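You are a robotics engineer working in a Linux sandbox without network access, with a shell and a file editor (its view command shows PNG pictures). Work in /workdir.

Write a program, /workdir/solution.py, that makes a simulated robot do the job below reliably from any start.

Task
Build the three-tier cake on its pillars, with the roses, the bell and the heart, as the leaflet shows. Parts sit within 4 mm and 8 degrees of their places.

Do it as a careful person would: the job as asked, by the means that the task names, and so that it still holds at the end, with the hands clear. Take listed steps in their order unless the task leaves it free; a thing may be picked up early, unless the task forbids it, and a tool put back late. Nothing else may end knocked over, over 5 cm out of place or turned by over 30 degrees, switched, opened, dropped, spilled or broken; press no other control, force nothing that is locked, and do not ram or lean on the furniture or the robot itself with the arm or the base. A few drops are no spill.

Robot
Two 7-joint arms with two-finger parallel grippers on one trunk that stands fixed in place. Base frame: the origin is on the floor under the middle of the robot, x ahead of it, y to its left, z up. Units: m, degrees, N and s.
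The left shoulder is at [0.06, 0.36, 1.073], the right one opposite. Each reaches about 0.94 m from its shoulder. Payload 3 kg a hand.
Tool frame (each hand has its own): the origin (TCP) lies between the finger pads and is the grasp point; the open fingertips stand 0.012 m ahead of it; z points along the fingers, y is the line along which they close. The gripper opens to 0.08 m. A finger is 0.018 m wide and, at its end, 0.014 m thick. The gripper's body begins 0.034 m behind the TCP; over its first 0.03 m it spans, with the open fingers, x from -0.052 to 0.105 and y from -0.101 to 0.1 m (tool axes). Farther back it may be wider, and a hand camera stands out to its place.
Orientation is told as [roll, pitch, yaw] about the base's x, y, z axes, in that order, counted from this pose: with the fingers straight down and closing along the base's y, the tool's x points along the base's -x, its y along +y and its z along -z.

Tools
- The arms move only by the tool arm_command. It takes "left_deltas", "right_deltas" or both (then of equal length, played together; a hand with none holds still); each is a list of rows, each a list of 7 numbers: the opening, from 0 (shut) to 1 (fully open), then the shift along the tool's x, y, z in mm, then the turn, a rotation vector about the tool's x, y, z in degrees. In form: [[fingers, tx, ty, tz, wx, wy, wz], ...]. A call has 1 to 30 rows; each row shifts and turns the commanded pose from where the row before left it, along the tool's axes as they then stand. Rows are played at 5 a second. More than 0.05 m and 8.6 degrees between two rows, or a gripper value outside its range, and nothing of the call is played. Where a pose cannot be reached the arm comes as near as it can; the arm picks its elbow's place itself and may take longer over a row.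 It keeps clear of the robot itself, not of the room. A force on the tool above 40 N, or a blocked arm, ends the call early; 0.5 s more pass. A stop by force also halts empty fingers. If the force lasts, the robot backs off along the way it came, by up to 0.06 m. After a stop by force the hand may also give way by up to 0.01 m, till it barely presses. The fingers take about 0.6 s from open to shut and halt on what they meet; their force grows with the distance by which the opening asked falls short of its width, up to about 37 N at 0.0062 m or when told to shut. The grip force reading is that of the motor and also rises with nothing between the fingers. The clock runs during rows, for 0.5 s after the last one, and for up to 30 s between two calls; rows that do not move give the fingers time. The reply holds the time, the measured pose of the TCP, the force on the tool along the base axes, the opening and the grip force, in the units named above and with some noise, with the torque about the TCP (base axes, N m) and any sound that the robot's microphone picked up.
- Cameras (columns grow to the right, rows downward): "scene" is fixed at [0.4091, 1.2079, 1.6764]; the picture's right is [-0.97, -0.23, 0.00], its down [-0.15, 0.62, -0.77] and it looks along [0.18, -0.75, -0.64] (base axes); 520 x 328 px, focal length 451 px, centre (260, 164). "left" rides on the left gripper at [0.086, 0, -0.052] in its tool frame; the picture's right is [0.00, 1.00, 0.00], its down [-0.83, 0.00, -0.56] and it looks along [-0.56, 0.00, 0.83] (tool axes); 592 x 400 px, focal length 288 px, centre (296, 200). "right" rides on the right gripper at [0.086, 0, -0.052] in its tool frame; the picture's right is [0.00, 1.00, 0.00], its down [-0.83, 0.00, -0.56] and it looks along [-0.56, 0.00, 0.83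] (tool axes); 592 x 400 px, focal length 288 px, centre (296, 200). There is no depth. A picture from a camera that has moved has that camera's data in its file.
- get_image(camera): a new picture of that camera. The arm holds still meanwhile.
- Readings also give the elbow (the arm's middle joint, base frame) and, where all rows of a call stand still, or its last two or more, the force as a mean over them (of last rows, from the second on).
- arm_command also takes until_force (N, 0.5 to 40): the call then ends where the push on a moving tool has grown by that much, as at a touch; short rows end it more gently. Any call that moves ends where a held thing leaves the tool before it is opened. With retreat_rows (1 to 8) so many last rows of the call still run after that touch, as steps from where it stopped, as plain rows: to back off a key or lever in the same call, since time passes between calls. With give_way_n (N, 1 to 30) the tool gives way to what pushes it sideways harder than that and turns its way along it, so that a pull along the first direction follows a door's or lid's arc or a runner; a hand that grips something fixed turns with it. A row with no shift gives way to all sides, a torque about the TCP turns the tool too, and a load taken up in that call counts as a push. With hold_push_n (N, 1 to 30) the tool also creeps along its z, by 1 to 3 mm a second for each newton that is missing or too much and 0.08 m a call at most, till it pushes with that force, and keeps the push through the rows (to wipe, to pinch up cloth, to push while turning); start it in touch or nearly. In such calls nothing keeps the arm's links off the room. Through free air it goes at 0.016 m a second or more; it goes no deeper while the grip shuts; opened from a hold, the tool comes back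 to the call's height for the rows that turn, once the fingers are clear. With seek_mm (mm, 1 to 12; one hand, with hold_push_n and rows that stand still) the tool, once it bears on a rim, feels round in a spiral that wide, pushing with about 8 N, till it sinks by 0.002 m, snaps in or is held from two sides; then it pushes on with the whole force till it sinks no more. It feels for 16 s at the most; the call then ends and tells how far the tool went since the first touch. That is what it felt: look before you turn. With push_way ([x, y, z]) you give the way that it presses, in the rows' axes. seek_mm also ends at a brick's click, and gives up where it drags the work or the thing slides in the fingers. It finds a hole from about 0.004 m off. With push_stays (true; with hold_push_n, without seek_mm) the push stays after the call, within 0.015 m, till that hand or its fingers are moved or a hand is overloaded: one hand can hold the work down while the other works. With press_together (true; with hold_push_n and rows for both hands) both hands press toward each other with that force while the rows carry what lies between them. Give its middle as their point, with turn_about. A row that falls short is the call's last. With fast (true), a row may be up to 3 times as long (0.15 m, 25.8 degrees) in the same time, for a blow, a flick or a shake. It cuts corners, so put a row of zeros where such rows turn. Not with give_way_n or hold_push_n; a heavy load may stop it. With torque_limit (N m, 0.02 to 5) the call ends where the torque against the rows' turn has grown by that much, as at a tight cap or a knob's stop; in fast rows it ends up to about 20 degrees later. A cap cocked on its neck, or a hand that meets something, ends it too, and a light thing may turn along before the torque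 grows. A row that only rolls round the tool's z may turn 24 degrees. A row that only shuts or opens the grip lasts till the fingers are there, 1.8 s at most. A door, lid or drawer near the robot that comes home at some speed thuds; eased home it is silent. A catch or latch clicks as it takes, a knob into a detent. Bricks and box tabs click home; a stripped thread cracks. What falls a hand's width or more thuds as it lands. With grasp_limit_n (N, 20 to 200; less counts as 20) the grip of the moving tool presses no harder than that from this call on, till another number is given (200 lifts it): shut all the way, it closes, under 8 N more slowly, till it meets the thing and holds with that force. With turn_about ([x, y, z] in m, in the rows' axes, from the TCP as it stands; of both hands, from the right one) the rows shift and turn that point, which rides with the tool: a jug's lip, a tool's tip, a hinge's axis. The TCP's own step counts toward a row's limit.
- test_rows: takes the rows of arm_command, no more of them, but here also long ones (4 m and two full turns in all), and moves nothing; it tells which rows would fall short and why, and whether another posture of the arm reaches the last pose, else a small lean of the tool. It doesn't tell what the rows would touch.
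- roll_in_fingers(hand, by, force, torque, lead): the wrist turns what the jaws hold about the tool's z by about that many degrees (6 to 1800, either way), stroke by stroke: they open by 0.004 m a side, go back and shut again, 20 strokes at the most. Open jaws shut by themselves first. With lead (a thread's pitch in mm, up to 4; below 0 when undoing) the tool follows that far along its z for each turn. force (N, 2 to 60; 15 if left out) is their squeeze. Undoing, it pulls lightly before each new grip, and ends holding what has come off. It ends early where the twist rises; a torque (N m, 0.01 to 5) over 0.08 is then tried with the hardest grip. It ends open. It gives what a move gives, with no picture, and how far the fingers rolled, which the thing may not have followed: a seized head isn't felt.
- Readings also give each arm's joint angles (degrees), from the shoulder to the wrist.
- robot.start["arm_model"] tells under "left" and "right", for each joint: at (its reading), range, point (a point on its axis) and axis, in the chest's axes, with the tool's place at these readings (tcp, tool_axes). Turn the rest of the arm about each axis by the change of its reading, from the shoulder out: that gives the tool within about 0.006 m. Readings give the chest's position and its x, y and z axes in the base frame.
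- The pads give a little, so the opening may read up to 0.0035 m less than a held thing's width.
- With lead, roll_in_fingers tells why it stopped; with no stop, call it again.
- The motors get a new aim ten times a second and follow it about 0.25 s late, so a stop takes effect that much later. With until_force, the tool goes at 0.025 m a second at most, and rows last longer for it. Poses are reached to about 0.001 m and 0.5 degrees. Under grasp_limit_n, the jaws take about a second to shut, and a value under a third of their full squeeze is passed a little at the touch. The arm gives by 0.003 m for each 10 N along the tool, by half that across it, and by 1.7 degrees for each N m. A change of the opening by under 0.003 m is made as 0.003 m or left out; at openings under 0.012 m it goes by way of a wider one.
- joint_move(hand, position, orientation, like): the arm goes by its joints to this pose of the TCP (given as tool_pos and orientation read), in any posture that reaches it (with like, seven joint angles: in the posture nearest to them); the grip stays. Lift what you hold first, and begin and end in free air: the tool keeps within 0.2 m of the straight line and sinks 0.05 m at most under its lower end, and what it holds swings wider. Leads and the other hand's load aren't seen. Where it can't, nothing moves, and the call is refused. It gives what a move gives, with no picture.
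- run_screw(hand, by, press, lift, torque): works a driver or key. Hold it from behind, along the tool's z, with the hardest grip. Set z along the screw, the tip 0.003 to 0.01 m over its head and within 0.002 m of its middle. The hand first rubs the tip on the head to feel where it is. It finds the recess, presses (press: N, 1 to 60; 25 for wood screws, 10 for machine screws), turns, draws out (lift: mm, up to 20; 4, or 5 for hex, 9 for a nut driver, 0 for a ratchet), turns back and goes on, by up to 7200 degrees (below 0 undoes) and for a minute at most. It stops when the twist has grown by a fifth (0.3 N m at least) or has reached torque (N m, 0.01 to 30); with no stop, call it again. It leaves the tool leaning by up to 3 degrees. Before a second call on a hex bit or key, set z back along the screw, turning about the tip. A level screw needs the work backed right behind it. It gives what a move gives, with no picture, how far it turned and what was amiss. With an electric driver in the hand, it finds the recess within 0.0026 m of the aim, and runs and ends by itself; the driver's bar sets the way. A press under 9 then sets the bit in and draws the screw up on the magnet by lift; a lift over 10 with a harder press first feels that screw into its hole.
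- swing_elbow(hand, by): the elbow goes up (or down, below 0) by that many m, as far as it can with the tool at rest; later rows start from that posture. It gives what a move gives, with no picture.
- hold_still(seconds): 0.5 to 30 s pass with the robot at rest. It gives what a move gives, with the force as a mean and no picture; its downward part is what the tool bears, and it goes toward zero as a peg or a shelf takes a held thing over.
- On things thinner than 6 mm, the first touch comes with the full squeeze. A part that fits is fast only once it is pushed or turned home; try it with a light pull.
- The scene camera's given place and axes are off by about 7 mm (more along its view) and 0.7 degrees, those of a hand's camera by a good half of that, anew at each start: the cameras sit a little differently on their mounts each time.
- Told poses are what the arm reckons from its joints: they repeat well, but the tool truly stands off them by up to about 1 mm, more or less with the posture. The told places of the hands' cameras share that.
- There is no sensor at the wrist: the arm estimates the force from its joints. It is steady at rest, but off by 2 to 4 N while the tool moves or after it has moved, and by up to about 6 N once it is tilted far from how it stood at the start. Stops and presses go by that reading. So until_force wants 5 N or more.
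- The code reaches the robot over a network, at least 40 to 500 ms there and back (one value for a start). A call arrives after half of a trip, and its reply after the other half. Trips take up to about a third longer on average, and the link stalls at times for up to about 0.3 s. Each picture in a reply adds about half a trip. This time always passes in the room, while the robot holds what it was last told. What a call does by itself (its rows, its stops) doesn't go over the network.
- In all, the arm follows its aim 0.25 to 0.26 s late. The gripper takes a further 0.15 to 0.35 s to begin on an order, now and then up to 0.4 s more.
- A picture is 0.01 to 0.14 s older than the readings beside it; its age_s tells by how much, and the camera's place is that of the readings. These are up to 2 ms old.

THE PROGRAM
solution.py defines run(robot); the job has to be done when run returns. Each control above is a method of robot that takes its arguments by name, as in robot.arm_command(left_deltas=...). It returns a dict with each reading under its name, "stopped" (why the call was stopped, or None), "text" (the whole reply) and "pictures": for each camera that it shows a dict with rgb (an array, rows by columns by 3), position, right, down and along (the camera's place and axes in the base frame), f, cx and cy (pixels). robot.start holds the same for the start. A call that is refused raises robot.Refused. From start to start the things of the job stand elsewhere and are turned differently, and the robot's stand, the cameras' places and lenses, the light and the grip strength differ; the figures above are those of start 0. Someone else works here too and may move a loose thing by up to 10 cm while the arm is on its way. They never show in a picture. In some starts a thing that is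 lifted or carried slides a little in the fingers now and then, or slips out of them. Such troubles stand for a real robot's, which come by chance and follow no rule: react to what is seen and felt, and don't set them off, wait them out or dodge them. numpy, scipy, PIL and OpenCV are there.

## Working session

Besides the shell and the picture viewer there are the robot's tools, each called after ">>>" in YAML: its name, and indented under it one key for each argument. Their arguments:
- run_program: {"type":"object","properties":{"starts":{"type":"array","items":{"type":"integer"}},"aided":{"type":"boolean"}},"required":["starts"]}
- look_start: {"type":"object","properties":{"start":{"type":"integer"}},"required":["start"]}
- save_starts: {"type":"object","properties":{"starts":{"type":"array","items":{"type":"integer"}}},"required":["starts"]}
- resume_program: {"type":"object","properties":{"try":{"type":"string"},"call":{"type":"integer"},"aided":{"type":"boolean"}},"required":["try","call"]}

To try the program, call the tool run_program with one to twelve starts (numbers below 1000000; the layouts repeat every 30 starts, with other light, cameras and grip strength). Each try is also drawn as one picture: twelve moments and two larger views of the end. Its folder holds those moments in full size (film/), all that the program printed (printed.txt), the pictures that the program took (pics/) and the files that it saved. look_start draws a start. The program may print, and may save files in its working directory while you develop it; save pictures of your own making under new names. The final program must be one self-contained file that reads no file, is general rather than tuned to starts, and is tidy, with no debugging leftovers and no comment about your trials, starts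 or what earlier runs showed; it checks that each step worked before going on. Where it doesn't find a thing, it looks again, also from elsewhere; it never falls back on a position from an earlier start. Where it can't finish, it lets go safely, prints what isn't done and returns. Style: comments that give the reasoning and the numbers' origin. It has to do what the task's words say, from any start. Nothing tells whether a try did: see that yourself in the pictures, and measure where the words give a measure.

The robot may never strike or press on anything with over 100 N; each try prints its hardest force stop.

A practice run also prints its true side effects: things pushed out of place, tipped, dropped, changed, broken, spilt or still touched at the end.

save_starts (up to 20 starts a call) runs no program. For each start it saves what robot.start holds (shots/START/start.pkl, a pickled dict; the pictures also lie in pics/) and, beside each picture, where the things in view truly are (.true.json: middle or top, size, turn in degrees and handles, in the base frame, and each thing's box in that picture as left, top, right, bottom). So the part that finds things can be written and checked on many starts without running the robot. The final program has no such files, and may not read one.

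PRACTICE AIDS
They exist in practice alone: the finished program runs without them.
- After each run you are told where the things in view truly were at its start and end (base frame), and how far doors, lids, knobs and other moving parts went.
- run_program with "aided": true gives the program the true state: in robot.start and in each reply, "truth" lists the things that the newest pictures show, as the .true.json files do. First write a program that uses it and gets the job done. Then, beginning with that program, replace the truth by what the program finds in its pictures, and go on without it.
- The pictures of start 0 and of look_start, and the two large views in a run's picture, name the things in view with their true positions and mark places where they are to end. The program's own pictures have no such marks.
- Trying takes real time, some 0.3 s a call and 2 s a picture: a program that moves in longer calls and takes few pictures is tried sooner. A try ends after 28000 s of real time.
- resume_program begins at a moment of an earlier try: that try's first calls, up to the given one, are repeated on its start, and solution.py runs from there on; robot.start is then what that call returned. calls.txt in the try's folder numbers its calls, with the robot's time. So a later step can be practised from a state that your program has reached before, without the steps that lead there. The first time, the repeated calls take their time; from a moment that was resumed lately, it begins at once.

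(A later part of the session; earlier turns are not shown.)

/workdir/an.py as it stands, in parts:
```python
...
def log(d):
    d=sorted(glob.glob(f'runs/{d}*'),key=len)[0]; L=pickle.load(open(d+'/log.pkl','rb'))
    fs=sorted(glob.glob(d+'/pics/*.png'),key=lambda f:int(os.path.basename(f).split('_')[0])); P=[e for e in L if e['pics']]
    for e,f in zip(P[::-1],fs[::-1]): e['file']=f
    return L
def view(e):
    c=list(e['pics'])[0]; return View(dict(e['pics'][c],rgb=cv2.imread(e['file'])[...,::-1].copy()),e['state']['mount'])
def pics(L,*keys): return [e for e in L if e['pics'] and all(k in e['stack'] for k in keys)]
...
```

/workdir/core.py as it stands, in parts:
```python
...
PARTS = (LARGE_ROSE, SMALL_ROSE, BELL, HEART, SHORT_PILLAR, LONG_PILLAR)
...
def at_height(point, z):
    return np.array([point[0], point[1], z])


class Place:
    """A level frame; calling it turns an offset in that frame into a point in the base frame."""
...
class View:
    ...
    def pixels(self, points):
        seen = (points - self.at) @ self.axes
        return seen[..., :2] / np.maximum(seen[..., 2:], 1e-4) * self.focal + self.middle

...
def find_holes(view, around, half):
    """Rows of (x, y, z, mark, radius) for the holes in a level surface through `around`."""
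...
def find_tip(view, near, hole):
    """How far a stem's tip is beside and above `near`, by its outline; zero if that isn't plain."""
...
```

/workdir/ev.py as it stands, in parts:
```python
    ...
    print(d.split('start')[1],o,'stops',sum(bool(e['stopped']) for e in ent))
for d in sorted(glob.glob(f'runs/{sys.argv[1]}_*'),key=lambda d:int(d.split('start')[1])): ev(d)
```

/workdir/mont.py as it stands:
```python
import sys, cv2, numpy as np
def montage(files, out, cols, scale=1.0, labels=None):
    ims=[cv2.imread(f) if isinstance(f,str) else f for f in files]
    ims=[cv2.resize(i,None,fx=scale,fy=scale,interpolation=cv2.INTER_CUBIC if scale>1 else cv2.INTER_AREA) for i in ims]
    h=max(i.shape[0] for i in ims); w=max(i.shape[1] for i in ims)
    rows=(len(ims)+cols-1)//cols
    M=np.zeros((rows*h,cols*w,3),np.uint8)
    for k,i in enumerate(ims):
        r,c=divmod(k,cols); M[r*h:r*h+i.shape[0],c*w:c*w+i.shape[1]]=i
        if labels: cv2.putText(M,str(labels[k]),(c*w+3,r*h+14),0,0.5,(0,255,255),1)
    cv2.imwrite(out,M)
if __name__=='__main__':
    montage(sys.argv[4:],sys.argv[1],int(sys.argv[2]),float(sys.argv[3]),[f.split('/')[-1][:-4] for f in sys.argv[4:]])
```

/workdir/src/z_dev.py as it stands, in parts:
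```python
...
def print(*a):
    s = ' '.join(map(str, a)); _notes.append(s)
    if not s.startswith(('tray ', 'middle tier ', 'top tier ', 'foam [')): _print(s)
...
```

>>> run_program:
  starts: [31,32,38,48,51,52,53,54,56,57,58,59]
  aided: true

```text
start 31: the program ran to its end; ended at 928 s after 472 calls; force stops 0; side effects: none; picture: runs/038_start31/film.png
truly, at the start (base frame, m): bottom cake tier middle [0.738, 0.193, 0.773], turned -99.0 degrees; middle cake tier middle [0.708, 0.578, 0.794], turned -79.0 degrees; top cake tier middle [0.859, 0.504, 0.792], turned -79.0 degrees; large sugar rose middle [0.588, -0.058, 0.766], turned -81.0 degrees; small sugar rose middle [0.644, -0.048, 0.764], turned -81.0 degrees; short pillar middle [0.759, -0.03, 0.78], turned -81.0 degrees; long pillar middle [0.818, -0.021, 0.789], turned -81.0 degrees; large sugar rose middle [0.597, -0.119, 0.766], turned -81.0 degrees; small sugar rose middle [0.654, -0.109, 0.764], turned -81.0 degrees; short pillar middle [0.768, -0.091, 0.78], turned -81.0 degrees; long pillar middle [0.828, -0.082, 0.789], turned -81.0 degrees; large sugar rose middle [0.607, -0.18, 0.766], turned -81.0 degrees; small sugar rose middle [0.663, -0.171, 0.764], turned -81.0 degrees; short pillar middle [0.778, -0.153, 0.78], turned -81.0 degrees; long pillar middle [0.837, -0.143, 0.789], turned -81.0 degrees; large sugar rose middle [0.617, -0.241, 0.766], turned -81.0 degrees
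truly, at the end (base frame, m): bottom cake tier middle [0.738, 0.193, 0.773], turned -99.0 degrees; middle cake tier middle [0.737, 0.193, 0.868], turned -98.0 degrees; top cake tier middle [0.736, 0.193, 0.949], turned -98.0 degrees; large sugar rose middle [0.749, 0.264, 0.806], turned -99.0 degrees; small sugar rose middle [0.743, 0.24, 0.893], turned -98.0 degrees; short pillar middle [0.717, 0.219, 0.895], turned -100.0 degrees; long pillar middle [0.708, 0.234, 0.802], turned -84.0 degrees; large sugar rose middle [0.667, 0.205, 0.806], turned -100.0 degrees; small sugar rose middle [0.69, 0.199, 0.893], turned -99.0 degrees; long pillar middle [0.696, 0.163, 0.802], turned -100.0 degrees; heart topper middle [0.595, -0.178, 0.78], turned -79.0 degrees; decoration board middle [0.582, -0.116, 0.75], turned -79.0 degrees
  170 ['set_part', 'set_long_pillars'] long pillar stopped in row 5 (left hand): the held thing left the tool; the comman [2. 0. 1.]
slid at the lift long pillar 0 9
Stopped: the left hand did not get to [ 0.593 -0.178  0.87 ] (None). Not done: the heart, putting the tray back, putting the foam back
calls 472

start 32: the program ran to its end; ended at 867 s after 510 calls; force stops 0; side effects: none; picture: runs/038_start32/film.png
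truly, at the start (base frame, m): bottom cake tier middle [0.712, 0.213, 0.773], turned -95.0 degrees; middle cake tier middle [0.757, 0.578, 0.794], turned -96.0 degrees; top cake tier middle [0.881, 0.464, 0.792], turned -96.0 degrees; large sugar rose middle [0.595, 0.002, 0.766], turned -89.0 degrees; small sugar rose middle [0.652, 0.003, 0.764], turned -89.0 degrees; short pillar middle [0.768, 0.005, 0.78], turned -89.0 degrees; long pillar middle [0.828, 0.005, 0.789], turned -89.0 degrees; large sugar rose middle [0.595, -0.06, 0.766], turned -89.0 degrees; small sugar rose middle [0.652, -0.059, 0.764], turned -89.0 degrees; short pillar middle [0.768, -0.057, 0.78], turned -89.0 degrees; long pillar middle [0.828, -0.057, 0.789], turned -89.0 degrees; large sugar rose middle [0.596, -0.122, 0.766], turned -89.0 degrees; small sugar rose middle [0.653, -0.121, 0.764], turned -89.0 degrees; short pillar middle [0.769, -0.119, 0.78], turned -89.0 degrees; long pillar middle [0.829, -0.119, 0.789], turned -89.0 degrees; large sugar rose middle [0.597, -0.184, 0.766], turned -89.0 degrees
truly, at the end (base frame, m): bottom cake tier middle [0.712, 0.213, 0.773], turned -95.0 degrees; middle cake tier middle [0.711, 0.214, 0.868], turned -95.0 degrees; top cake tier middle [0.71, 0.214, 0.949], turned -95.0 degrees; large sugar rose middle [0.718, 0.285, 0.806], turned -95.0 degrees; small sugar rose middle [0.714, 0.262, 0.893], turned -95.0 degrees; large sugar rose middle [0.641, 0.22, 0.806], turned -95.0 degrees; small sugar rose middle [0.663, 0.218, 0.893], turned -96.0 degrees; heart topper middle [0.71, 0.214, 0.982], turned -95.0 degrees
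The cake is built.
calls 510

start 38: the program ran to its end; ended at 899 s after 511 calls; force stops 0; side effects: none; picture: runs/038_start38/film.png
truly, at the start (base frame, m): bottom cake tier middle [0.746, 0.221, 0.773], turned -87.0 degrees; middle cake tier middle [0.755, 0.576, 0.794], turned -96.0 degrees; top cake tier middle [0.878, 0.462, 0.792], turned -96.0 degrees; large sugar rose middle [0.593, -0.033, 0.766], turned -91.0 degrees; small sugar rose middle [0.65, -0.033, 0.764], turned -91.0 degrees; short pillar middle [0.766, -0.036, 0.78], turned -91.0 degrees; long pillar middle [0.826, -0.037, 0.789], turned -91.0 degrees; large sugar rose middle [0.591, -0.095, 0.766], turned -91.0 degrees; small sugar rose middle [0.649, -0.095, 0.764], turned -91.0 degrees; short pillar middle [0.765, -0.098, 0.78], turned -91.0 degrees; long pillar middle [0.825, -0.099, 0.789], turned -91.0 degrees; large sugar rose middle [0.59, -0.157, 0.766], turned -91.0 degrees; small sugar rose middle [0.647, -0.157, 0.764], turned -91.0 degrees; short pillar middle [0.763, -0.16, 0.78], turned -91.0 degrees; long pillar middle [0.823, -0.161, 0.789], turned -91.0 degrees; large sugar rose middle [0.589, -0.219, 0.766], turned -91.0 degrees
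truly, at the end (base frame, m): bottom cake tier middle [0.746, 0.221, 0.773], turned -87.0 degrees; middle cake tier middle [0.747, 0.221, 0.868], turned -87.0 degrees; top cake tier middle [0.748, 0.22, 0.949], turned -87.0 degrees; large sugar rose middle [0.742, 0.293, 0.806], turned -73.0 degrees; small sugar rose middle [0.744, 0.268, 0.893], turned -87.0 degrees; short pillar middle [0.722, 0.242, 0.895], turned -86.0 degrees; short pillar middle [0.726, 0.195, 0.895], turned -87.0 degrees; long pillar middle [0.709, 0.255, 0.802], turned -87.0 degrees; large sugar rose middle [0.674, 0.217, 0.806], turned -73.0 degrees; small sugar rose middle [0.7, 0.218, 0.893], turned -85.0 degrees; short pillar middle [0.769, 0.245, 0.895], turned -85.0 degrees; heart topper middle [0.748, 0.22, 0.982], turned -87.0 degrees
The cake is built.
calls 511

start 48: the program ran to its end; ended at 770 s after 481 calls; force stops 0; side effects: none; picture: runs/038_start48/film.png
truly, at the start (base frame, m): bottom cake tier middle [0.73, 0.215, 0.773], turned -87.0 degrees; middle cake tier middle [0.782, 0.604, 0.794], turned -107.0 degrees; top cake tier middle [0.883, 0.469, 0.792], turned -107.0 degrees; large sugar rose middle [0.579, -0.047, 0.766], turned -85.0 degrees; small sugar rose middle [0.636, -0.041, 0.764], turned -85.0 degrees; short pillar middle [0.751, -0.031, 0.78], turned -85.0 degrees; long pillar middle [0.811, -0.026, 0.789], turned -85.0 degrees; large sugar rose middle [0.584, -0.108, 0.766], turned -85.0 degrees; small sugar rose middle [0.641, -0.103, 0.764], turned -85.0 degrees; short pillar middle [0.756, -0.093, 0.78], turned -85.0 degrees; long pillar middle [0.816, -0.088, 0.789], turned -85.0 degrees; large sugar rose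 middle [0.589, -0.17, 0.766], turned -85.0 degrees; small sugar rose middle [0.646, -0.165, 0.764], turned -85.0 degrees; short pillar middle [0.762, -0.155, 0.78], turned -85.0 degrees; long pillar middle [0.821, -0.15, 0.789], turned -85.0 degrees; large sugar rose middle [0.594, -0.232, 0.766], turned -85.0 degrees
truly, at the end (base frame, m): bottom cake tier middle [0.73, 0.215, 0.773], turned -87.0 degrees; middle cake tier middle [0.729, 0.215, 0.868], turned -86.0 degrees; top cake tier middle [0.73, 0.215, 0.949], turned -86.0 degrees; large sugar rose middle [0.658, 0.211, 0.806], turned -86.0 degrees; small sugar rose middle [0.681, 0.212, 0.893], turned -86.0 degrees; heart topper middle [0.586, -0.172, 0.779], turned -84.0 degrees; decoration board middle [0.58, -0.108, 0.75], turned -84.0 degrees
slid on the way small rose [ 0. -0.  4.]
Stopped: the left hand did not get to [0.73  0.214 1.063] (None). Not done: the heart, putting the tray back, putting the foam back
calls 481

start 51: the program ran to its end; ended at 904 s after 518 calls; force stops 0; side effects: none; picture: runs/038_start51/film.png
truly, at the start (base frame, m): bottom cake tier middle [0.761, 0.201, 0.773], turned -87.0 degrees; middle cake tier middle [0.705, 0.556, 0.794], turned -87.0 degrees; top cake tier middle [0.846, 0.464, 0.792], turned -87.0 degrees; large sugar rose middle [0.595, -0.026, 0.766], turned -84.0 degrees; small sugar rose middle [0.652, -0.019, 0.764], turned -84.0 degrees; short pillar middle [0.767, -0.007, 0.78], turned -84.0 degrees; long pillar middle [0.827, -0.001, 0.789], turned -84.0 degrees; large sugar rose middle [0.601, -0.087, 0.766], turned -84.0 degrees; small sugar rose middle [0.658, -0.081, 0.764], turned -84.0 degrees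; short pillar middle [0.774, -0.069, 0.78], turned -84.0 degrees; long pillar middle [0.833, -0.062, 0.789], turned -84.0 degrees; large sugar rose middle [0.608, -0.149, 0.766], turned -84.0 degrees; small sugar rose middle [0.665, -0.142, 0.764], turned -84.0 degrees; short pillar middle [0.78, -0.13, 0.78], turned -84.0 degrees; long pillar middle [0.84, -0.124, 0.789], turned -84.0 degrees; large sugar rose middle [0.614, -0.211, 0.766], turned -84.0 degrees
truly, at the end (base frame, m): bottom cake tier middle [0.761, 0.201, 0.773], turned -87.0 degrees; middle cake tier middle [0.761, 0.201, 0.868], turned -88.0 degrees; top cake tier middle [0.763, 0.201, 0.949], turned -87.0 degrees; large sugar rose middle [0.833, 0.205, 0.806], turned -87.0 degrees; long pillar middle [0.799, 0.167, 0.802], turned -86.0 degrees; large sugar rose middle [0.765, 0.13, 0.806], turned -88.0 degrees; small sugar rose middle [0.763, 0.154, 0.893], turned -87.0 degrees; short pillar middle [0.739, 0.177, 0.895], turned -90.0 degrees; large sugar rose middle [0.689, 0.198, 0.806], turned -87.0 degrees; small sugar rose middle [0.714, 0.2, 0.893], turned -88.0 degrees; long pillar middle [0.727, 0.163, 0.802], turned -85.0 degrees; heart topper middle [0.763, 0.201, 0.982], turned -89.0 degrees
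The cake is built.
calls 518

start 52: the program ran to its end; ended at 870 s after 514 calls; force stops 0; side effects: none; picture: runs/038_start52/film.png
truly, at the start (base frame, m): bottom cake tier middle [0.746, 0.192, 0.773], turned -90.0 degrees; middle cake tier middle [0.768, 0.584, 0.794], turned -81.0 degrees; top cake tier middle [0.916, 0.506, 0.792], turned -81.0 degrees; large sugar rose middle [0.599, -0.022, 0.766], turned -87.0 degrees; small sugar rose middle [0.656, -0.018, 0.764], turned -87.0 degrees; short pillar middle [0.772, -0.011, 0.78], turned -87.0 degrees; long pillar middle [0.832, -0.008, 0.789], turned -87.0 degrees; large sugar rose middle [0.603, -0.084, 0.766], turned -87.0 degrees; small sugar rose middle [0.66, -0.08, 0.764], turned -87.0 degrees; short pillar middle [0.776, -0.073, 0.78], turned -87.0 degrees; long pillar middle [0.836, -0.07, 0.789], turned -87.0 degrees; large sugar rose middle [0.606, -0.146, 0.766], turned -87.0 degrees; small sugar rose middle [0.664, -0.142, 0.764], turned -87.0 degrees; short pillar middle [0.78, -0.135, 0.78], turned -87.0 degrees; long pillar middle [0.839, -0.132, 0.789], turned -87.0 degrees; large sugar rose middle [0.61, -0.208, 0.766], turned -87.0 degrees
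truly, at the end (base frame, m): bottom cake tier middle [0.746, 0.192, 0.773], turned -90.0 degrees; middle cake tier middle [0.746, 0.194, 0.868], turned -89.0 degrees; top cake tier middle [0.745, 0.195, 0.949], turned -89.0 degrees; large sugar rose middle [0.745, 0.264, 0.806], turned -90.0 degrees; small sugar rose middle [0.745, 0.241, 0.893], turned -89.0 degrees; short pillar middle [0.722, 0.217, 0.895], turned -89.0 degrees; long pillar middle [0.782, 0.157, 0.802], turned -89.0 degrees; large sugar rose middle [0.746, 0.121, 0.806], turned -89.0 degrees; long pillar middle [0.709, 0.229, 0.802], turned -91.0 degrees; large sugar rose middle [0.673, 0.192, 0.806], turned -90.0 degrees; small sugar rose middle [0.698, 0.193, 0.893], turned -89.0 degrees; short pillar middle [0.769, 0.217, 0.895], turned -89.0 degrees; heart topper middle [0.745, 0.195, 0.982], turned -89.0 degrees
slid on the way small rose [0. 0. 6.]
The cake is built.
calls 514

start 53: the program ran to its end; ended at 933 s after 510 calls; force stops 0; side effects: none; picture: runs/038_start53/film.png
truly, at the start (base frame, m): bottom cake tier middle [0.745, 0.206, 0.773], turned -93.0 degrees; middle cake tier middle [0.702, 0.557, 0.794], turned -100.0 degrees; top cake tier middle [0.819, 0.436, 0.792], turned -100.0 degrees; large sugar rose middle [0.592, -0.018, 0.766], turned -86.0 degrees; small sugar rose middle [0.649, -0.014, 0.764], turned -86.0 degrees; short pillar middle [0.765, -0.007, 0.78], turned -86.0 degrees; long pillar middle [0.824, -0.003, 0.789], turned -86.0 degrees; large sugar rose middle [0.596, -0.08, 0.766], turned -86.0 degrees; small sugar rose middle [0.653, -0.076, 0.764], turned -86.0 degrees; short pillar middle [0.768, -0.069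, 0.78], turned -86.0 degrees; long pillar middle [0.828, -0.065, 0.789], turned -86.0 degrees; large sugar rose middle [0.599, -0.142, 0.766], turned -86.0 degrees; small sugar rose middle [0.656, -0.138, 0.764], turned -86.0 degrees; short pillar middle [0.772, -0.13, 0.78], turned -86.0 degrees; long pillar middle [0.832, -0.127, 0.789], turned -86.0 degrees; large sugar rose middle [0.603, -0.204, 0.766], turned -86.0 degrees
truly, at the end (base frame, m): bottom cake tier middle [0.745, 0.206, 0.773], turned -93.0 degrees; middle cake tier middle [0.745, 0.207, 0.868], turned -93.0 degrees; top cake tier middle [0.744, 0.206, 0.949], turned -91.0 degrees; large sugar rose middle [0.817, 0.202, 0.806], turned -94.0 degrees; large sugar rose middle [0.749, 0.279, 0.806], turned -92.0 degrees; small sugar rose middle [0.747, 0.255, 0.893], turned -93.0 degrees; short pillar middle [0.722, 0.231, 0.895], turned -94.0 degrees; long pillar middle [0.779, 0.168, 0.802], turned -93.0 degrees; large sugar rose middle [0.741, 0.135, 0.806], turned -93.0 degrees; long pillar middle [0.711, 0.244, 0.802], turned -93.0 degrees; large sugar rose middle [0.673, 0.21, 0.806], turned -92.0 degrees; small sugar rose middle [0.698, 0.209, 0.893], turned -94.0 degrees; heart topper middle [0.744, 0.205, 0.982], turned -94.0 degrees
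The cake is built.
calls 510

start 54: the program ran to its end; ended at 880 s after 518 calls; force stops 1, the hardest at 40 N; side effects: none; picture: runs/038_start54/film.png
truly, at the start (base frame, m): bottom cake tier middle [0.743, 0.218, 0.773], turned -91.0 degrees; middle cake tier middle [0.672, 0.57, 0.794], turned -69.0 degrees; top cake tier middle [0.834, 0.525, 0.792], turned -69.0 degrees; large sugar rose middle [0.578, -0.028, 0.766], turned -84.0 degrees; small sugar rose middle [0.635, -0.021, 0.764], turned -84.0 degrees; short pillar middle [0.75, -0.008, 0.78], turned -84.0 degrees; long pillar middle [0.81, -0.002, 0.789], turned -84.0 degrees; large sugar rose middle [0.585, -0.09, 0.766], turned -84.0 degrees; small sugar rose middle [0.642, -0.083, 0.764], turned -84.0 degrees; short pillar middle [0.757, -0.07, 0.78], turned -84.0 degrees; long pillar middle [0.817, -0.063, 0.789], turned -84.0 degrees; large sugar rose middle [0.592, -0.152, 0.766], turned -84.0 degrees; small sugar rose middle [0.649, -0.145, 0.764], turned -84.0 degrees; short pillar middle [0.764, -0.132, 0.78], turned -84.0 degrees; long pillar middle [0.824, -0.125, 0.789], turned -84.0 degrees; large sugar rose middle [0.599, -0.213, 0.766], turned -84.0 degrees
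truly, at the end (base frame, m): bottom cake tier middle [0.743, 0.218, 0.773], turned -91.0 degrees; middle cake tier middle [0.742, 0.219, 0.868], turned -91.0 degrees; top cake tier middle [0.742, 0.22, 0.949], turned -90.0 degrees; long pillar middle [0.778, 0.181, 0.802], turned -91.0 degrees; large sugar rose middle [0.742, 0.146, 0.806], turned -92.0 degrees; large sugar rose middle [0.671, 0.219, 0.806], turned -92.0 degrees; small sugar rose middle [0.694, 0.219, 0.893], turned -91.0 degrees; heart topper middle [0.742, 0.22, 0.982], turned -91.0 degrees
missed large rose [0.072 0.   ]
  512 ['put_foam_back', 'g']  stopped in row 22 (left hand): the force on the tool passed its limit  [-1.  0.  2.]
The cake is built.
calls 518

start 56: the program ran to its end; ended at 917 s after 507 calls; force stops 0; side effects: none; picture: runs/038_start56/film.png
truly, at the start (base frame, m): bottom cake tier middle [0.73, 0.197, 0.773], turned -93.0 degrees; middle cake tier middle [0.672, 0.537, 0.794], turned -68.0 degrees; top cake tier middle [0.835, 0.496, 0.792], turned -68.0 degrees; large sugar rose middle [0.605, -0.038, 0.766], turned -86.0 degrees; small sugar rose middle [0.662, -0.033, 0.764], turned -86.0 degrees; short pillar middle [0.778, -0.025, 0.78], turned -86.0 degrees; long pillar middle [0.838, -0.02, 0.789], turned -86.0 degrees; large sugar rose middle [0.61, -0.1, 0.766], turned -86.0 degrees; small sugar rose middle [0.667, -0.095, 0.764], turned -86.0 degrees; short pillar middle [0.782, -0.086, 0.78], turned -86.0 degrees; long pillar middle [0.842, -0.082, 0.789], turned -86.0 degrees; large sugar rose middle [0.614, -0.162, 0.766], turned -86.0 degrees; small sugar rose middle [0.671, -0.157, 0.764], turned -86.0 degrees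; short pillar middle [0.787, -0.148, 0.78], turned -86.0 degrees; long pillar middle [0.847, -0.144, 0.789], turned -86.0 degrees; large sugar rose middle [0.619, -0.224, 0.766], turned -86.0 degrees
truly, at the end (base frame, m): bottom cake tier middle [0.73, 0.197, 0.773], turned -93.0 degrees; middle cake tier middle [0.73, 0.198, 0.868], turned -93.0 degrees; top cake tier middle [0.729, 0.198, 0.949], turned -92.0 degrees; large sugar rose middle [0.733, 0.269, 0.806], turned -93.0 degrees; small sugar rose middle [0.732, 0.246, 0.893], turned -93.0 degrees; short pillar middle [0.707, 0.223, 0.895], turned -93.0 degrees; long pillar middle [0.696, 0.235, 0.802], turned -94.0 degrees; large sugar rose middle [0.658, 0.201, 0.806], turned -94.0 degrees; small sugar rose middle [0.683, 0.201, 0.893], turned -93.0 degrees; heart topper middle [0.729, 0.198, 0.982], turned -94.0 degrees
slid on the way short pillar [-0.  0. -4.]
The cake is built.
calls 507

start 57: the program ran to its end; ended at 849 s after 513 calls; force stops 0; side effects: none; picture: runs/038_start57/film.png
truly, at the start (base frame, m): bottom cake tier middle [0.757, 0.196, 0.773], turned -89.0 degrees; middle cake tier middle [0.65, 0.52, 0.794], turned -87.0 degrees; top cake tier middle [0.79, 0.427, 0.792], turned -87.0 degrees; large sugar rose middle [0.618, -0.003, 0.766], turned -91.0 degrees; small sugar rose middle [0.675, -0.003, 0.764], turned -91.0 degrees; short pillar middle [0.791, -0.006, 0.78], turned -91.0 degrees; long pillar middle [0.851, -0.007, 0.789], turned -91.0 degrees; large sugar rose middle [0.616, -0.065, 0.766], turned -91.0 degrees; small sugar rose middle [0.673, -0.065, 0.764], turned -91.0 degrees; short pillar middle [0.789, -0.068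, 0.78], turned -91.0 degrees; long pillar middle [0.849, -0.069, 0.789], turned -91.0 degrees; large sugar rose middle [0.615, -0.127, 0.766], turned -91.0 degrees; small sugar rose middle [0.672, -0.127, 0.764], turned -91.0 degrees; short pillar middle [0.788, -0.13, 0.78], turned -91.0 degrees; long pillar middle [0.848, -0.131, 0.789], turned -91.0 degrees; large sugar rose middle [0.614, -0.189, 0.766], turned -91.0 degrees
truly, at the end (base frame, m): bottom cake tier middle [0.757, 0.196, 0.773], turned -89.0 degrees; middle cake tier middle [0.757, 0.195, 0.868], turned -89.0 degrees; top cake tier middle [0.757, 0.197, 0.949], turned -89.0 degrees; large sugar rose middle [0.758, 0.124, 0.806], turned -90.0 degrees; small sugar rose middle [0.758, 0.147, 0.893], turned -89.0 degrees; large sugar rose middle [0.686, 0.195, 0.806], turned -98.0 degrees; small sugar rose middle [0.709, 0.194, 0.893], turned -89.0 degrees; long pillar middle [0.722, 0.159, 0.802], turned -88.0 degrees; sugar bell middle [0.757, 0.196, 0.809], turned -90.0 degrees; heart topper middle [0.757, 0.197, 0.982], turned -88.0 degrees; decoration board middle [0.721, -0.079, 0.75], turned -91.0 degrees
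Stopped: the left hand did not get to [ 0.664 -0.098  0.91 ] (None). Not done: putting the foam back
calls 513

start 58: the program ran to its end; ended at 839 s after 508 calls; force stops 0; side effects: none; picture: runs/038_start58/film.png
truly, at the start (base frame, m): bottom cake tier middle [0.715, 0.194, 0.773], turned -99.0 degrees; middle cake tier middle [0.742, 0.598, 0.794], turned -106.0 degrees; top cake tier middle [0.845, 0.466, 0.792], turned -106.0 degrees; large sugar rose middle [0.587, -0.024, 0.766], turned -86.0 degrees; small sugar rose middle [0.644, -0.019, 0.764], turned -86.0 degrees; short pillar middle [0.76, -0.012, 0.78], turned -86.0 degrees; long pillar middle [0.82, -0.008, 0.789], turned -86.0 degrees; large sugar rose middle [0.591, -0.086, 0.766], turned -86.0 degrees; small sugar rose middle [0.648, -0.081, 0.764], turned -86.0 degrees; short pillar middle [0.764, -0.074, 0.78], turned -86.0 degrees; long pillar middle [0.824, -0.07, 0.789], turned -86.0 degrees; large sugar rose middle [0.595, -0.148, 0.766], turned -86.0 degrees; small sugar rose middle [0.652, -0.143, 0.764], turned -86.0 degrees; short pillar middle [0.768, -0.135, 0.78], turned -86.0 degrees; long pillar middle [0.828, -0.131, 0.789], turned -86.0 degrees; large sugar rose middle [0.6, -0.21, 0.766], turned -86.0 degrees
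truly, at the end (base frame, m): bottom cake tier middle [0.715, 0.194, 0.773], turned -99.0 degrees; middle cake tier middle [0.714, 0.193, 0.868], turned -99.0 degrees; top cake tier middle [0.715, 0.191, 0.949], turned -98.0 degrees; long pillar middle [0.746, 0.153, 0.802], turned -101.0 degrees; large sugar rose middle [0.704, 0.123, 0.806], turned -99.0 degrees; small sugar rose middle [0.708, 0.146, 0.893], turned -99.0 degrees; short pillar middle [0.688, 0.172, 0.895], turned -99.0 degrees; large sugar rose middle [0.644, 0.204, 0.806], turned -99.0 degrees; small sugar rose middle [0.667, 0.2, 0.893], turned -97.0 degrees; heart topper middle [0.715, 0.191, 0.982], turned -100.0 degrees
The cake is built.
calls 508

start 59: the program ran to its end; ended at 865 s after 520 calls; force stops 0; side effects: none; picture: runs/038_start59/film.png
truly, at the start (base frame, m): bottom cake tier middle [0.723, 0.192, 0.773], turned -86.0 degrees; middle cake tier middle [0.69, 0.528, 0.794], turned -91.0 degrees; top cake tier middle [0.823, 0.426, 0.792], turned -91.0 degrees; large sugar rose middle [0.576, -0.013, 0.766], turned -91.0 degrees; small sugar rose middle [0.633, -0.013, 0.764], turned -91.0 degrees; short pillar middle [0.749, -0.014, 0.78], turned -91.0 degrees; long pillar middle [0.809, -0.015, 0.789], turned -91.0 degrees; large sugar rose middle [0.575, -0.075, 0.766], turned -91.0 degrees; small sugar rose middle [0.633, -0.075, 0.764], turned -91.0 degrees; short pillar middle [0.749, -0.076, 0.78], turned -91.0 degrees; long pillar middle [0.809, -0.077, 0.789], turned -91.0 degrees; large sugar rose middle [0.575, -0.137, 0.766], turned -91.0 degrees; small sugar rose middle [0.632, -0.137, 0.764], turned -91.0 degrees; short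 pillar middle [0.748, -0.138, 0.78], turned -91.0 degrees; long pillar middle [0.808, -0.139, 0.789], turned -91.0 degrees; large sugar rose middle [0.574, -0.199, 0.766], turned -91.0 degrees
truly, at the end (base frame, m): bottom cake tier middle [0.723, 0.192, 0.773], turned -86.0 degrees; middle cake tier middle [0.723, 0.192, 0.868], turned -85.0 degrees; top cake tier middle [0.723, 0.191, 0.949], turned -84.0 degrees; small sugar rose middle [0.718, 0.239, 0.893], turned -86.0 degrees; large sugar rose middle [0.729, 0.12, 0.806], turned -86.0 degrees; large sugar rose middle [0.651, 0.187, 0.806], turned -86.0 degrees; small sugar rose middle [0.675, 0.188, 0.893], turned -85.0 degrees; heart topper middle [0.723, 0.192, 0.982], turned -85.0 degrees
The cake is built.
calls 520
```

```bash
cd /workdir && python3 ev.py 038 && python3 - <<'E'
from an import *
for s,k in ((31,4),(48,14),(57,14)):
    L=log(f'038_start{s}')
    for e in L[-k:]:
        if 'left_tool_pos' in e: print(s,e['n'],e['stack'][:3],np.round(e['left_tool_pos'],3),np.round(e['left_orientation']),np.round(e['left_joint angles']).astype(int))
print('heart j7 / posture')
for s in (32,38,51,52,53,54,56,58,59):
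    L=log(f'038_start{s}'); o=f'{s}'
    for step in ('the heart','putting the tray back','putting the foam back'):
        J=np.array([e['left_joint angles'] for e in L if e['state']['step']==step and 'left_joint angles' in e]); o+=f" | j1 {J[:,0].min():.0f}..{J[:,0].max():.0f} j3 {J[:,2].min():.0f}..{J[:,2].max():.0f} j7 {J[:,6].min():.0f}..{J[:,6].max():.0f}"
    print(o)
E
```

```text
31  bell0:- large4:1/0/0/0 long3:0/0/0/0 middle1:1/0/0/1 small3:2/0/0/0 short3:2/0/0/0 top1:2/0/0/1 heart0:- tray 227/-59 foam 136/2 stops 1
32  bell0:- large4:1/0/0/0 long3:1/0/0/0 middle1:1/0/0/0 small3:3/0/0/0 short3:2/0/0/0 top1:2/0/0/0 heart0:- tray 7/-0 foam 27/-1 stops 0
38  bell0:- large4:0/0/0/0 long3:1/0/0/0 middle1:1/0/0/0 small3:2/0/0/0 short3:3/0/0/0 top1:2/0/0/0 heart0:- tray 6/-1 foam 21/-0 stops 0
48  bell0:- large4:1/0/0/0 long3:1/0/0/0 middle1:1/0/0/1 small3:2/0/0/0 short3:1/0/0/0 top1:0/0/0/1 heart0:- tray 267/-30 foam 124/1 stops 1
51  bell0:- large4:1/0/0/0 long3:0/0/0/0 middle1:0/0/0/1 small3:2/0/0/0 short3:1/0/0/0 top1:2/0/0/0 heart0:- tray 8/-1 foam 22/-1 stops 1
52  bell0:- large4:1/0/0/0 long3:1/0/0/0 middle1:2/0/0/1 small3:2/0/0/0 short3:2/0/0/0 top1:3/0/0/1 heart0:- tray 11/0 foam 23/-1 stops 2
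53  bell0:- large4:1/0/0/0 long3:0/0/0/0 middle1:1/0/0/0 small3:2/0/0/0 short3:1/0/0/0 top1:1/0/0/2 heart0:- tray 9/-0 foam 19/-1 stops 1
54  bell0:- large4:0/0/0/0 long3:1/0/0/0 middle1:1/0/0/0 small3:2/0/0/0 short3:1/0/0/0 top1:2/0/0/1 heart0:- tray 12/0 foam 19/-0 stops 5
56  bell0:- large4:1/0/0/0 long3:0/0/0/0 middle1:1/0/0/0 small3:2/0/0/0 short3:2/0/0/0 top1:1/0/0/1 heart0:- tray 11/0 foam 24/-0 stops 0
57  bell0:- large4:1/0/0/0 long3:1/0/0/0 middle1:1/0/0/0 small4:2/0/0/0 short3:1/0/0/0 top1:1/0/0/0 heart0:- tray 10/0 foam 8/0 stops 3
58  bell0:- large4:1/0/0/0 long3:2/0/0/0 middle1:1/0/0/0 small3:2/0/0/0 short3:2/0/0/0 top1:3/0/0/1 heart0:- tray 7/-1 foam 22/-0 stops 0
59  bell0:- large4:1/0/0/0 long3:1/0/0/0 middle1:0/0/0/1 small3:2/0/0/0 short3:1/0/0/0 top1:1/0/0/2 heart0:- tray 10/-0 foam 19/-0 stops 2
31 470 ['move', 'travel', 'locate'] [ 0.521 -0.126  0.91 ] [ 0.  0. 11.] [38 32 10 98 -7 51 61]
31 472 ['move', 'grasp', 'take'] [ 0.587 -0.175  0.87 ] [ -0.  -0. 101.] [ 86  90 -91  68  90  90 119]
48 468 ['move', 'grasp', 'take'] [ 0.585 -0.17   0.87 ] [ 0. -0. 96.] [ 79  65 -56  71  52  70 119]
48 470 ['move', 'grasp', 'take'] [ 0.585 -0.169  0.837] [-0.  0. 96.] [ 79  67 -53  72  54  66 118]
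48 471 ['feel', 'grasp', 'take'] [ 0.586 -0.17   0.798] [ 0.  0. 96.] [ 77  70 -51  70  54  64 118]
48 472 ['pinch', 'grasp', 'take'] [ 0.586 -0.17   0.798] [ 0.  0. 96.] [ 77  70 -51  70  54  64 118]
48 473 ['grip', 'pinch', 'grasp'] [ 0.586 -0.17   0.799] [ 0.  0. 96.] [ 77  70 -51  70  54  64 118]
48 474 ['take', 'set_part', 'g'] [ 0.585 -0.17   0.849] [ 0.  0. 96.] [ 79  66 -54  71  53  68 119]
48 476 ['move', 'travel', 'insert'] [ 0.585 -0.171  1.088] [ 0.  0. 96.] [  77   79 -108   52   92  111  119]
48 477 ['move', 'travel', 'set_part'] [ 0.586 -0.169  0.85 ] [ 0.  0. 96.] [ 86  86 -82  70  83  84 113]
48 478 ['move', 'settle', 'enter'] [ 0.586 -0.17   0.824] [-0.  0. 96.] [ 86  85 -78  69  81  80 114]
48 479 ['enter', 'set_part', 'g'] [ 0.586 -0.17   0.8  ] [-0. -0. 96.] [ 85  84 -73  69  78  76 114]
48 480 ['grip', 'let_go', 'set_part'] [ 0.586 -0.17   0.8  ] [ 0. -0. 96.] [ 84  84 -73  68  78  77 115]
48 481 ['move', 'shift', 'let_go'] [ 0.585 -0.17   0.85 ] [ 0. -0. 96.] [ 85  80 -75  70  75  79 114]
57 500 ['grip', 'move_tray', 'put_tray_back'] [0.43  0.486 0.759] [ 0. -0. 92.] [ 26  27 -33 149  61  16  28]
57 501 ['slide', 'move_tray', 'put_tray_back'] [0.559 0.486 0.758] [ 0.  0. 93.] [ 27  38 -36 128  50  28  44]
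57 502 ['grip', 'move_tray', 'put_tray_back'] [0.559 0.486 0.759] [ 0.  0. 93.] [ 27  38 -36 128  50  28  44]
57 503 ['move', 'shift', 'move_tray'] [0.559 0.486 0.788] [ 0.  0. 93.] [ 30  34 -40 130  46  31  47]
57 504 ['move', 'travel', 'locate'] [0.607 0.487 1.022] [0. 0. 3.] [ 92 -27 -98 118 -31  62  11]
57 506 ['move', 'travel', 'locate'] [ 0.541 -0.062  0.911] [-0. -0. -0.] [ 164  -57 -108  102  -60   68   74]
57 508 ['move', 'travel', 'put_foam_back'] [ 0.43  -0.022  0.789] [ 0. -0. -0.] [ 161  -57 -117  124  -72   51   90]
57 509 ['feel', 'put_foam_back', 'g'] [ 0.431 -0.021  0.759] [ 0.  0. -0.] [ 161  -63 -118  122  -78   53   92]
57 510 ['slide', 'put_foam_back', 'g'] [ 0.531 -0.048  0.76 ] [ 0.  0. -1.] [ 164  -76 -113  102  -80   65   80]
57 511 ['slide', 'put_foam_back', 'g'] [ 0.562 -0.057  0.76 ] [ 0.  0. -1.] [ 164  -86 -106   95  -87   73   77]
57 512 ['move', 'shift', 'put_foam_back'] [ 0.554 -0.056  0.759] [ 0.  0. -1.] [ 163  -85 -107   97  -87   73   78]
57 513 ['move', 'travel', 'locate'] [ 0.576 -0.063  1.046] [ 0.  0. -1.] [164 -61 -93  88 -61  89  70]
heart j7 / posture
32 | j1 31..64 j3 -56..11 j7 46..119 | j1 10..108 j3 -134..-30 j7 -52..39 | j1 8..61 j3 -29..-0 j7 8..36
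38 | j1 32..70 j3 -63..14 j7 51..119 | j1 16..106 j3 -133..-34 j7 -44..38 | j1 4..66 j3 -31..4 j7 7..38
51 | j1 34..77 j3 -84..11 j7 55..119 | j1 43..90 j3 -115..-61 j7 -91..35 | j1 7..123 j3 -126..1 j7 -21..23
52 | j1 33..73 j3 -68..11 j7 52..119 | j1 17..109 j3 -131..-38 j7 -78..54 | j1 7..70 j3 -35..1 j7 8..38
53 | j1 34..72 j3 -68..10 j7 51..119 | j1 23..107 j3 -131..-38 j7 -79..30 | j1 6..72 j3 -37..2 j7 8..36
54 | j1 36..79 j3 -89..10 j7 56..119 | j1 47..88 j3 -113..-63 j7 -98..52 | j1 7..123 j3 -126..1 j7 -22..23
56 | j1 35..76 j3 -81..11 j7 54..119 | j1 38..107 j3 -127..-52 j7 -86..61 | j1 7..89 j3 -45..1 j7 8..30
58 | j1 34..74 j3 -73..12 j7 53..119 | j1 17..105 j3 -126..-38 j7 -81..23 | j1 7..68 j3 -33..1 j7 8..41
59 | j1 32..66 j3 -59..12 j7 48..119 | j1 15..120 j3 -140..-31 j7 -39..43 | j1 7..72 j3 -39..1 j7 8..31
```

```bash
cd /workdir && cat > t29.py <<'E'
from an import *
import sys
ims=[];lab=[];res=[]
for d in sorted(glob.glob(f'runs/{sys.argv[1]}_*')):
    L=log(d[5:]); s=int(d.split('start')[1])
    for e in pics(L):
        if e['stack'][1] not in('take','insert'): continue
        part=[q for q in PARTS if q.name==e['loc']['part']][0]; v=view(e); p,R,w=e['hand']
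        if abs(w-part.width)>0.004: continue
        if e['stack'][1]=='take':
            foam=Place(*e['state']['foam']); h=find_holes(v,foam(*e['loc']['slot']),0.01)
            t=at_height(h[0] if len(h) else foam(*e['loc']['slot']),p[2]-part.grip); d0=find_tip(v,t,part.hole); loc=R.T@(t+d0-p); continue
        d_=find_tip(v,p+R@loc,part.hole); st=sum(bool(f['stopped']) for f in L[e['n']:e['n']+6] if f['stack'][0]=='enter')
        res.append((s,e['n'],PARTS.index(part),*(R.T@d0*1000)[1:],*(R.T@d_*1000)[1:],find_tip.score,st))
        if np.linalg.norm(d_)>0.0025 or st>1:
            u=v.pixels(p+R@loc); im=cv2.imread(e['file']); x0,y0=int(u[0])-45,max(int(u[1])-55,0)
            c=cv2.resize(im[y0:y0+130,x0:x0+90],None,fx=3,fy=3,interpolation=cv2.INTER_CUBIC)
            for q,col in ((u,(0,0,255)),(v.pixels(p+R@loc+d_),(255,0,0))): cv2.circle(c,tuple(((q-[x0,y0]+0.5)*3).round().astype(int).tolist()),2,col,-1)
            ims.append(c[::-1,::-1].copy()); lab.append(f"{s} {e['n']} {find_tip.score:.3f} st{st}")
r=np.array(res); print(len(r)); print(r[(r[:,-1]>0)|(np.hypot(r[:,5],r[:,6])>2.5)].round(3))
montage(ims,'v/a.png',5,1,lab)
E
python3 t29.py 038
```

```text
215
[[ 31.    202.      5.     -0.282  -1.965   0.      0.      0.073   1.   ]
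 [ 48.    140.      5.      0.3     0.9     0.      0.      0.027   1.   ]
 [ 48.    273.      1.      0.598  -0.901  -0.307  -4.199   0.029   0.   ]
 [ 51.    292.      1.      0.3    -0.299   0.899   0.302   0.082   1.   ]
 [ 52.     46.      2.      0.896   0.902   0.      0.      0.019   1.   ]
 [ 52.    118.      0.      0.301  -0.298  -0.298  -0.302   0.082   1.   ]
 [ 52.    302.      1.      0.298  -0.601  -0.01   -5.7     0.034   0.   ]
 [ 53.     86.      0.      0.597   0.297   0.006   1.2     0.066   1.   ]
 [ 54.     49.      2.      0.295   0.601   0.3     0.001   0.033   1.   ]
 [ 54.     67.      0.      0.59    0.602  -0.303   0.899   0.075   2.   ]
 [ 54.    129.      0.      0.293  -0.901   0.605   1.498   0.055   1.   ]
 [ 54.    300.      1.      0.003   0.6     0.003   0.6     0.053   1.   ]
 [ 56.    374.      4.      0.603   0.895   0.334   3.897   0.089   0.   ]
 [ 57.     78.      0.      0.601  -0.298  -0.298  -0.601   0.042   1.   ]
 [ 57.     96.      0.      0.299   0.301  -0.898  -0.901   0.032   1.   ]
 [ 57.    303.      1.     -0.298   0.901  -0.002  -0.9     0.033   1.   ]
 [ 59.     65.      0.      0.599   0.301  -0.3    -0.001   0.098   1.   ]
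 [ 59.     83.      0.      1.198  -0.602   0.299  -0.3     0.081   1.   ]]
```

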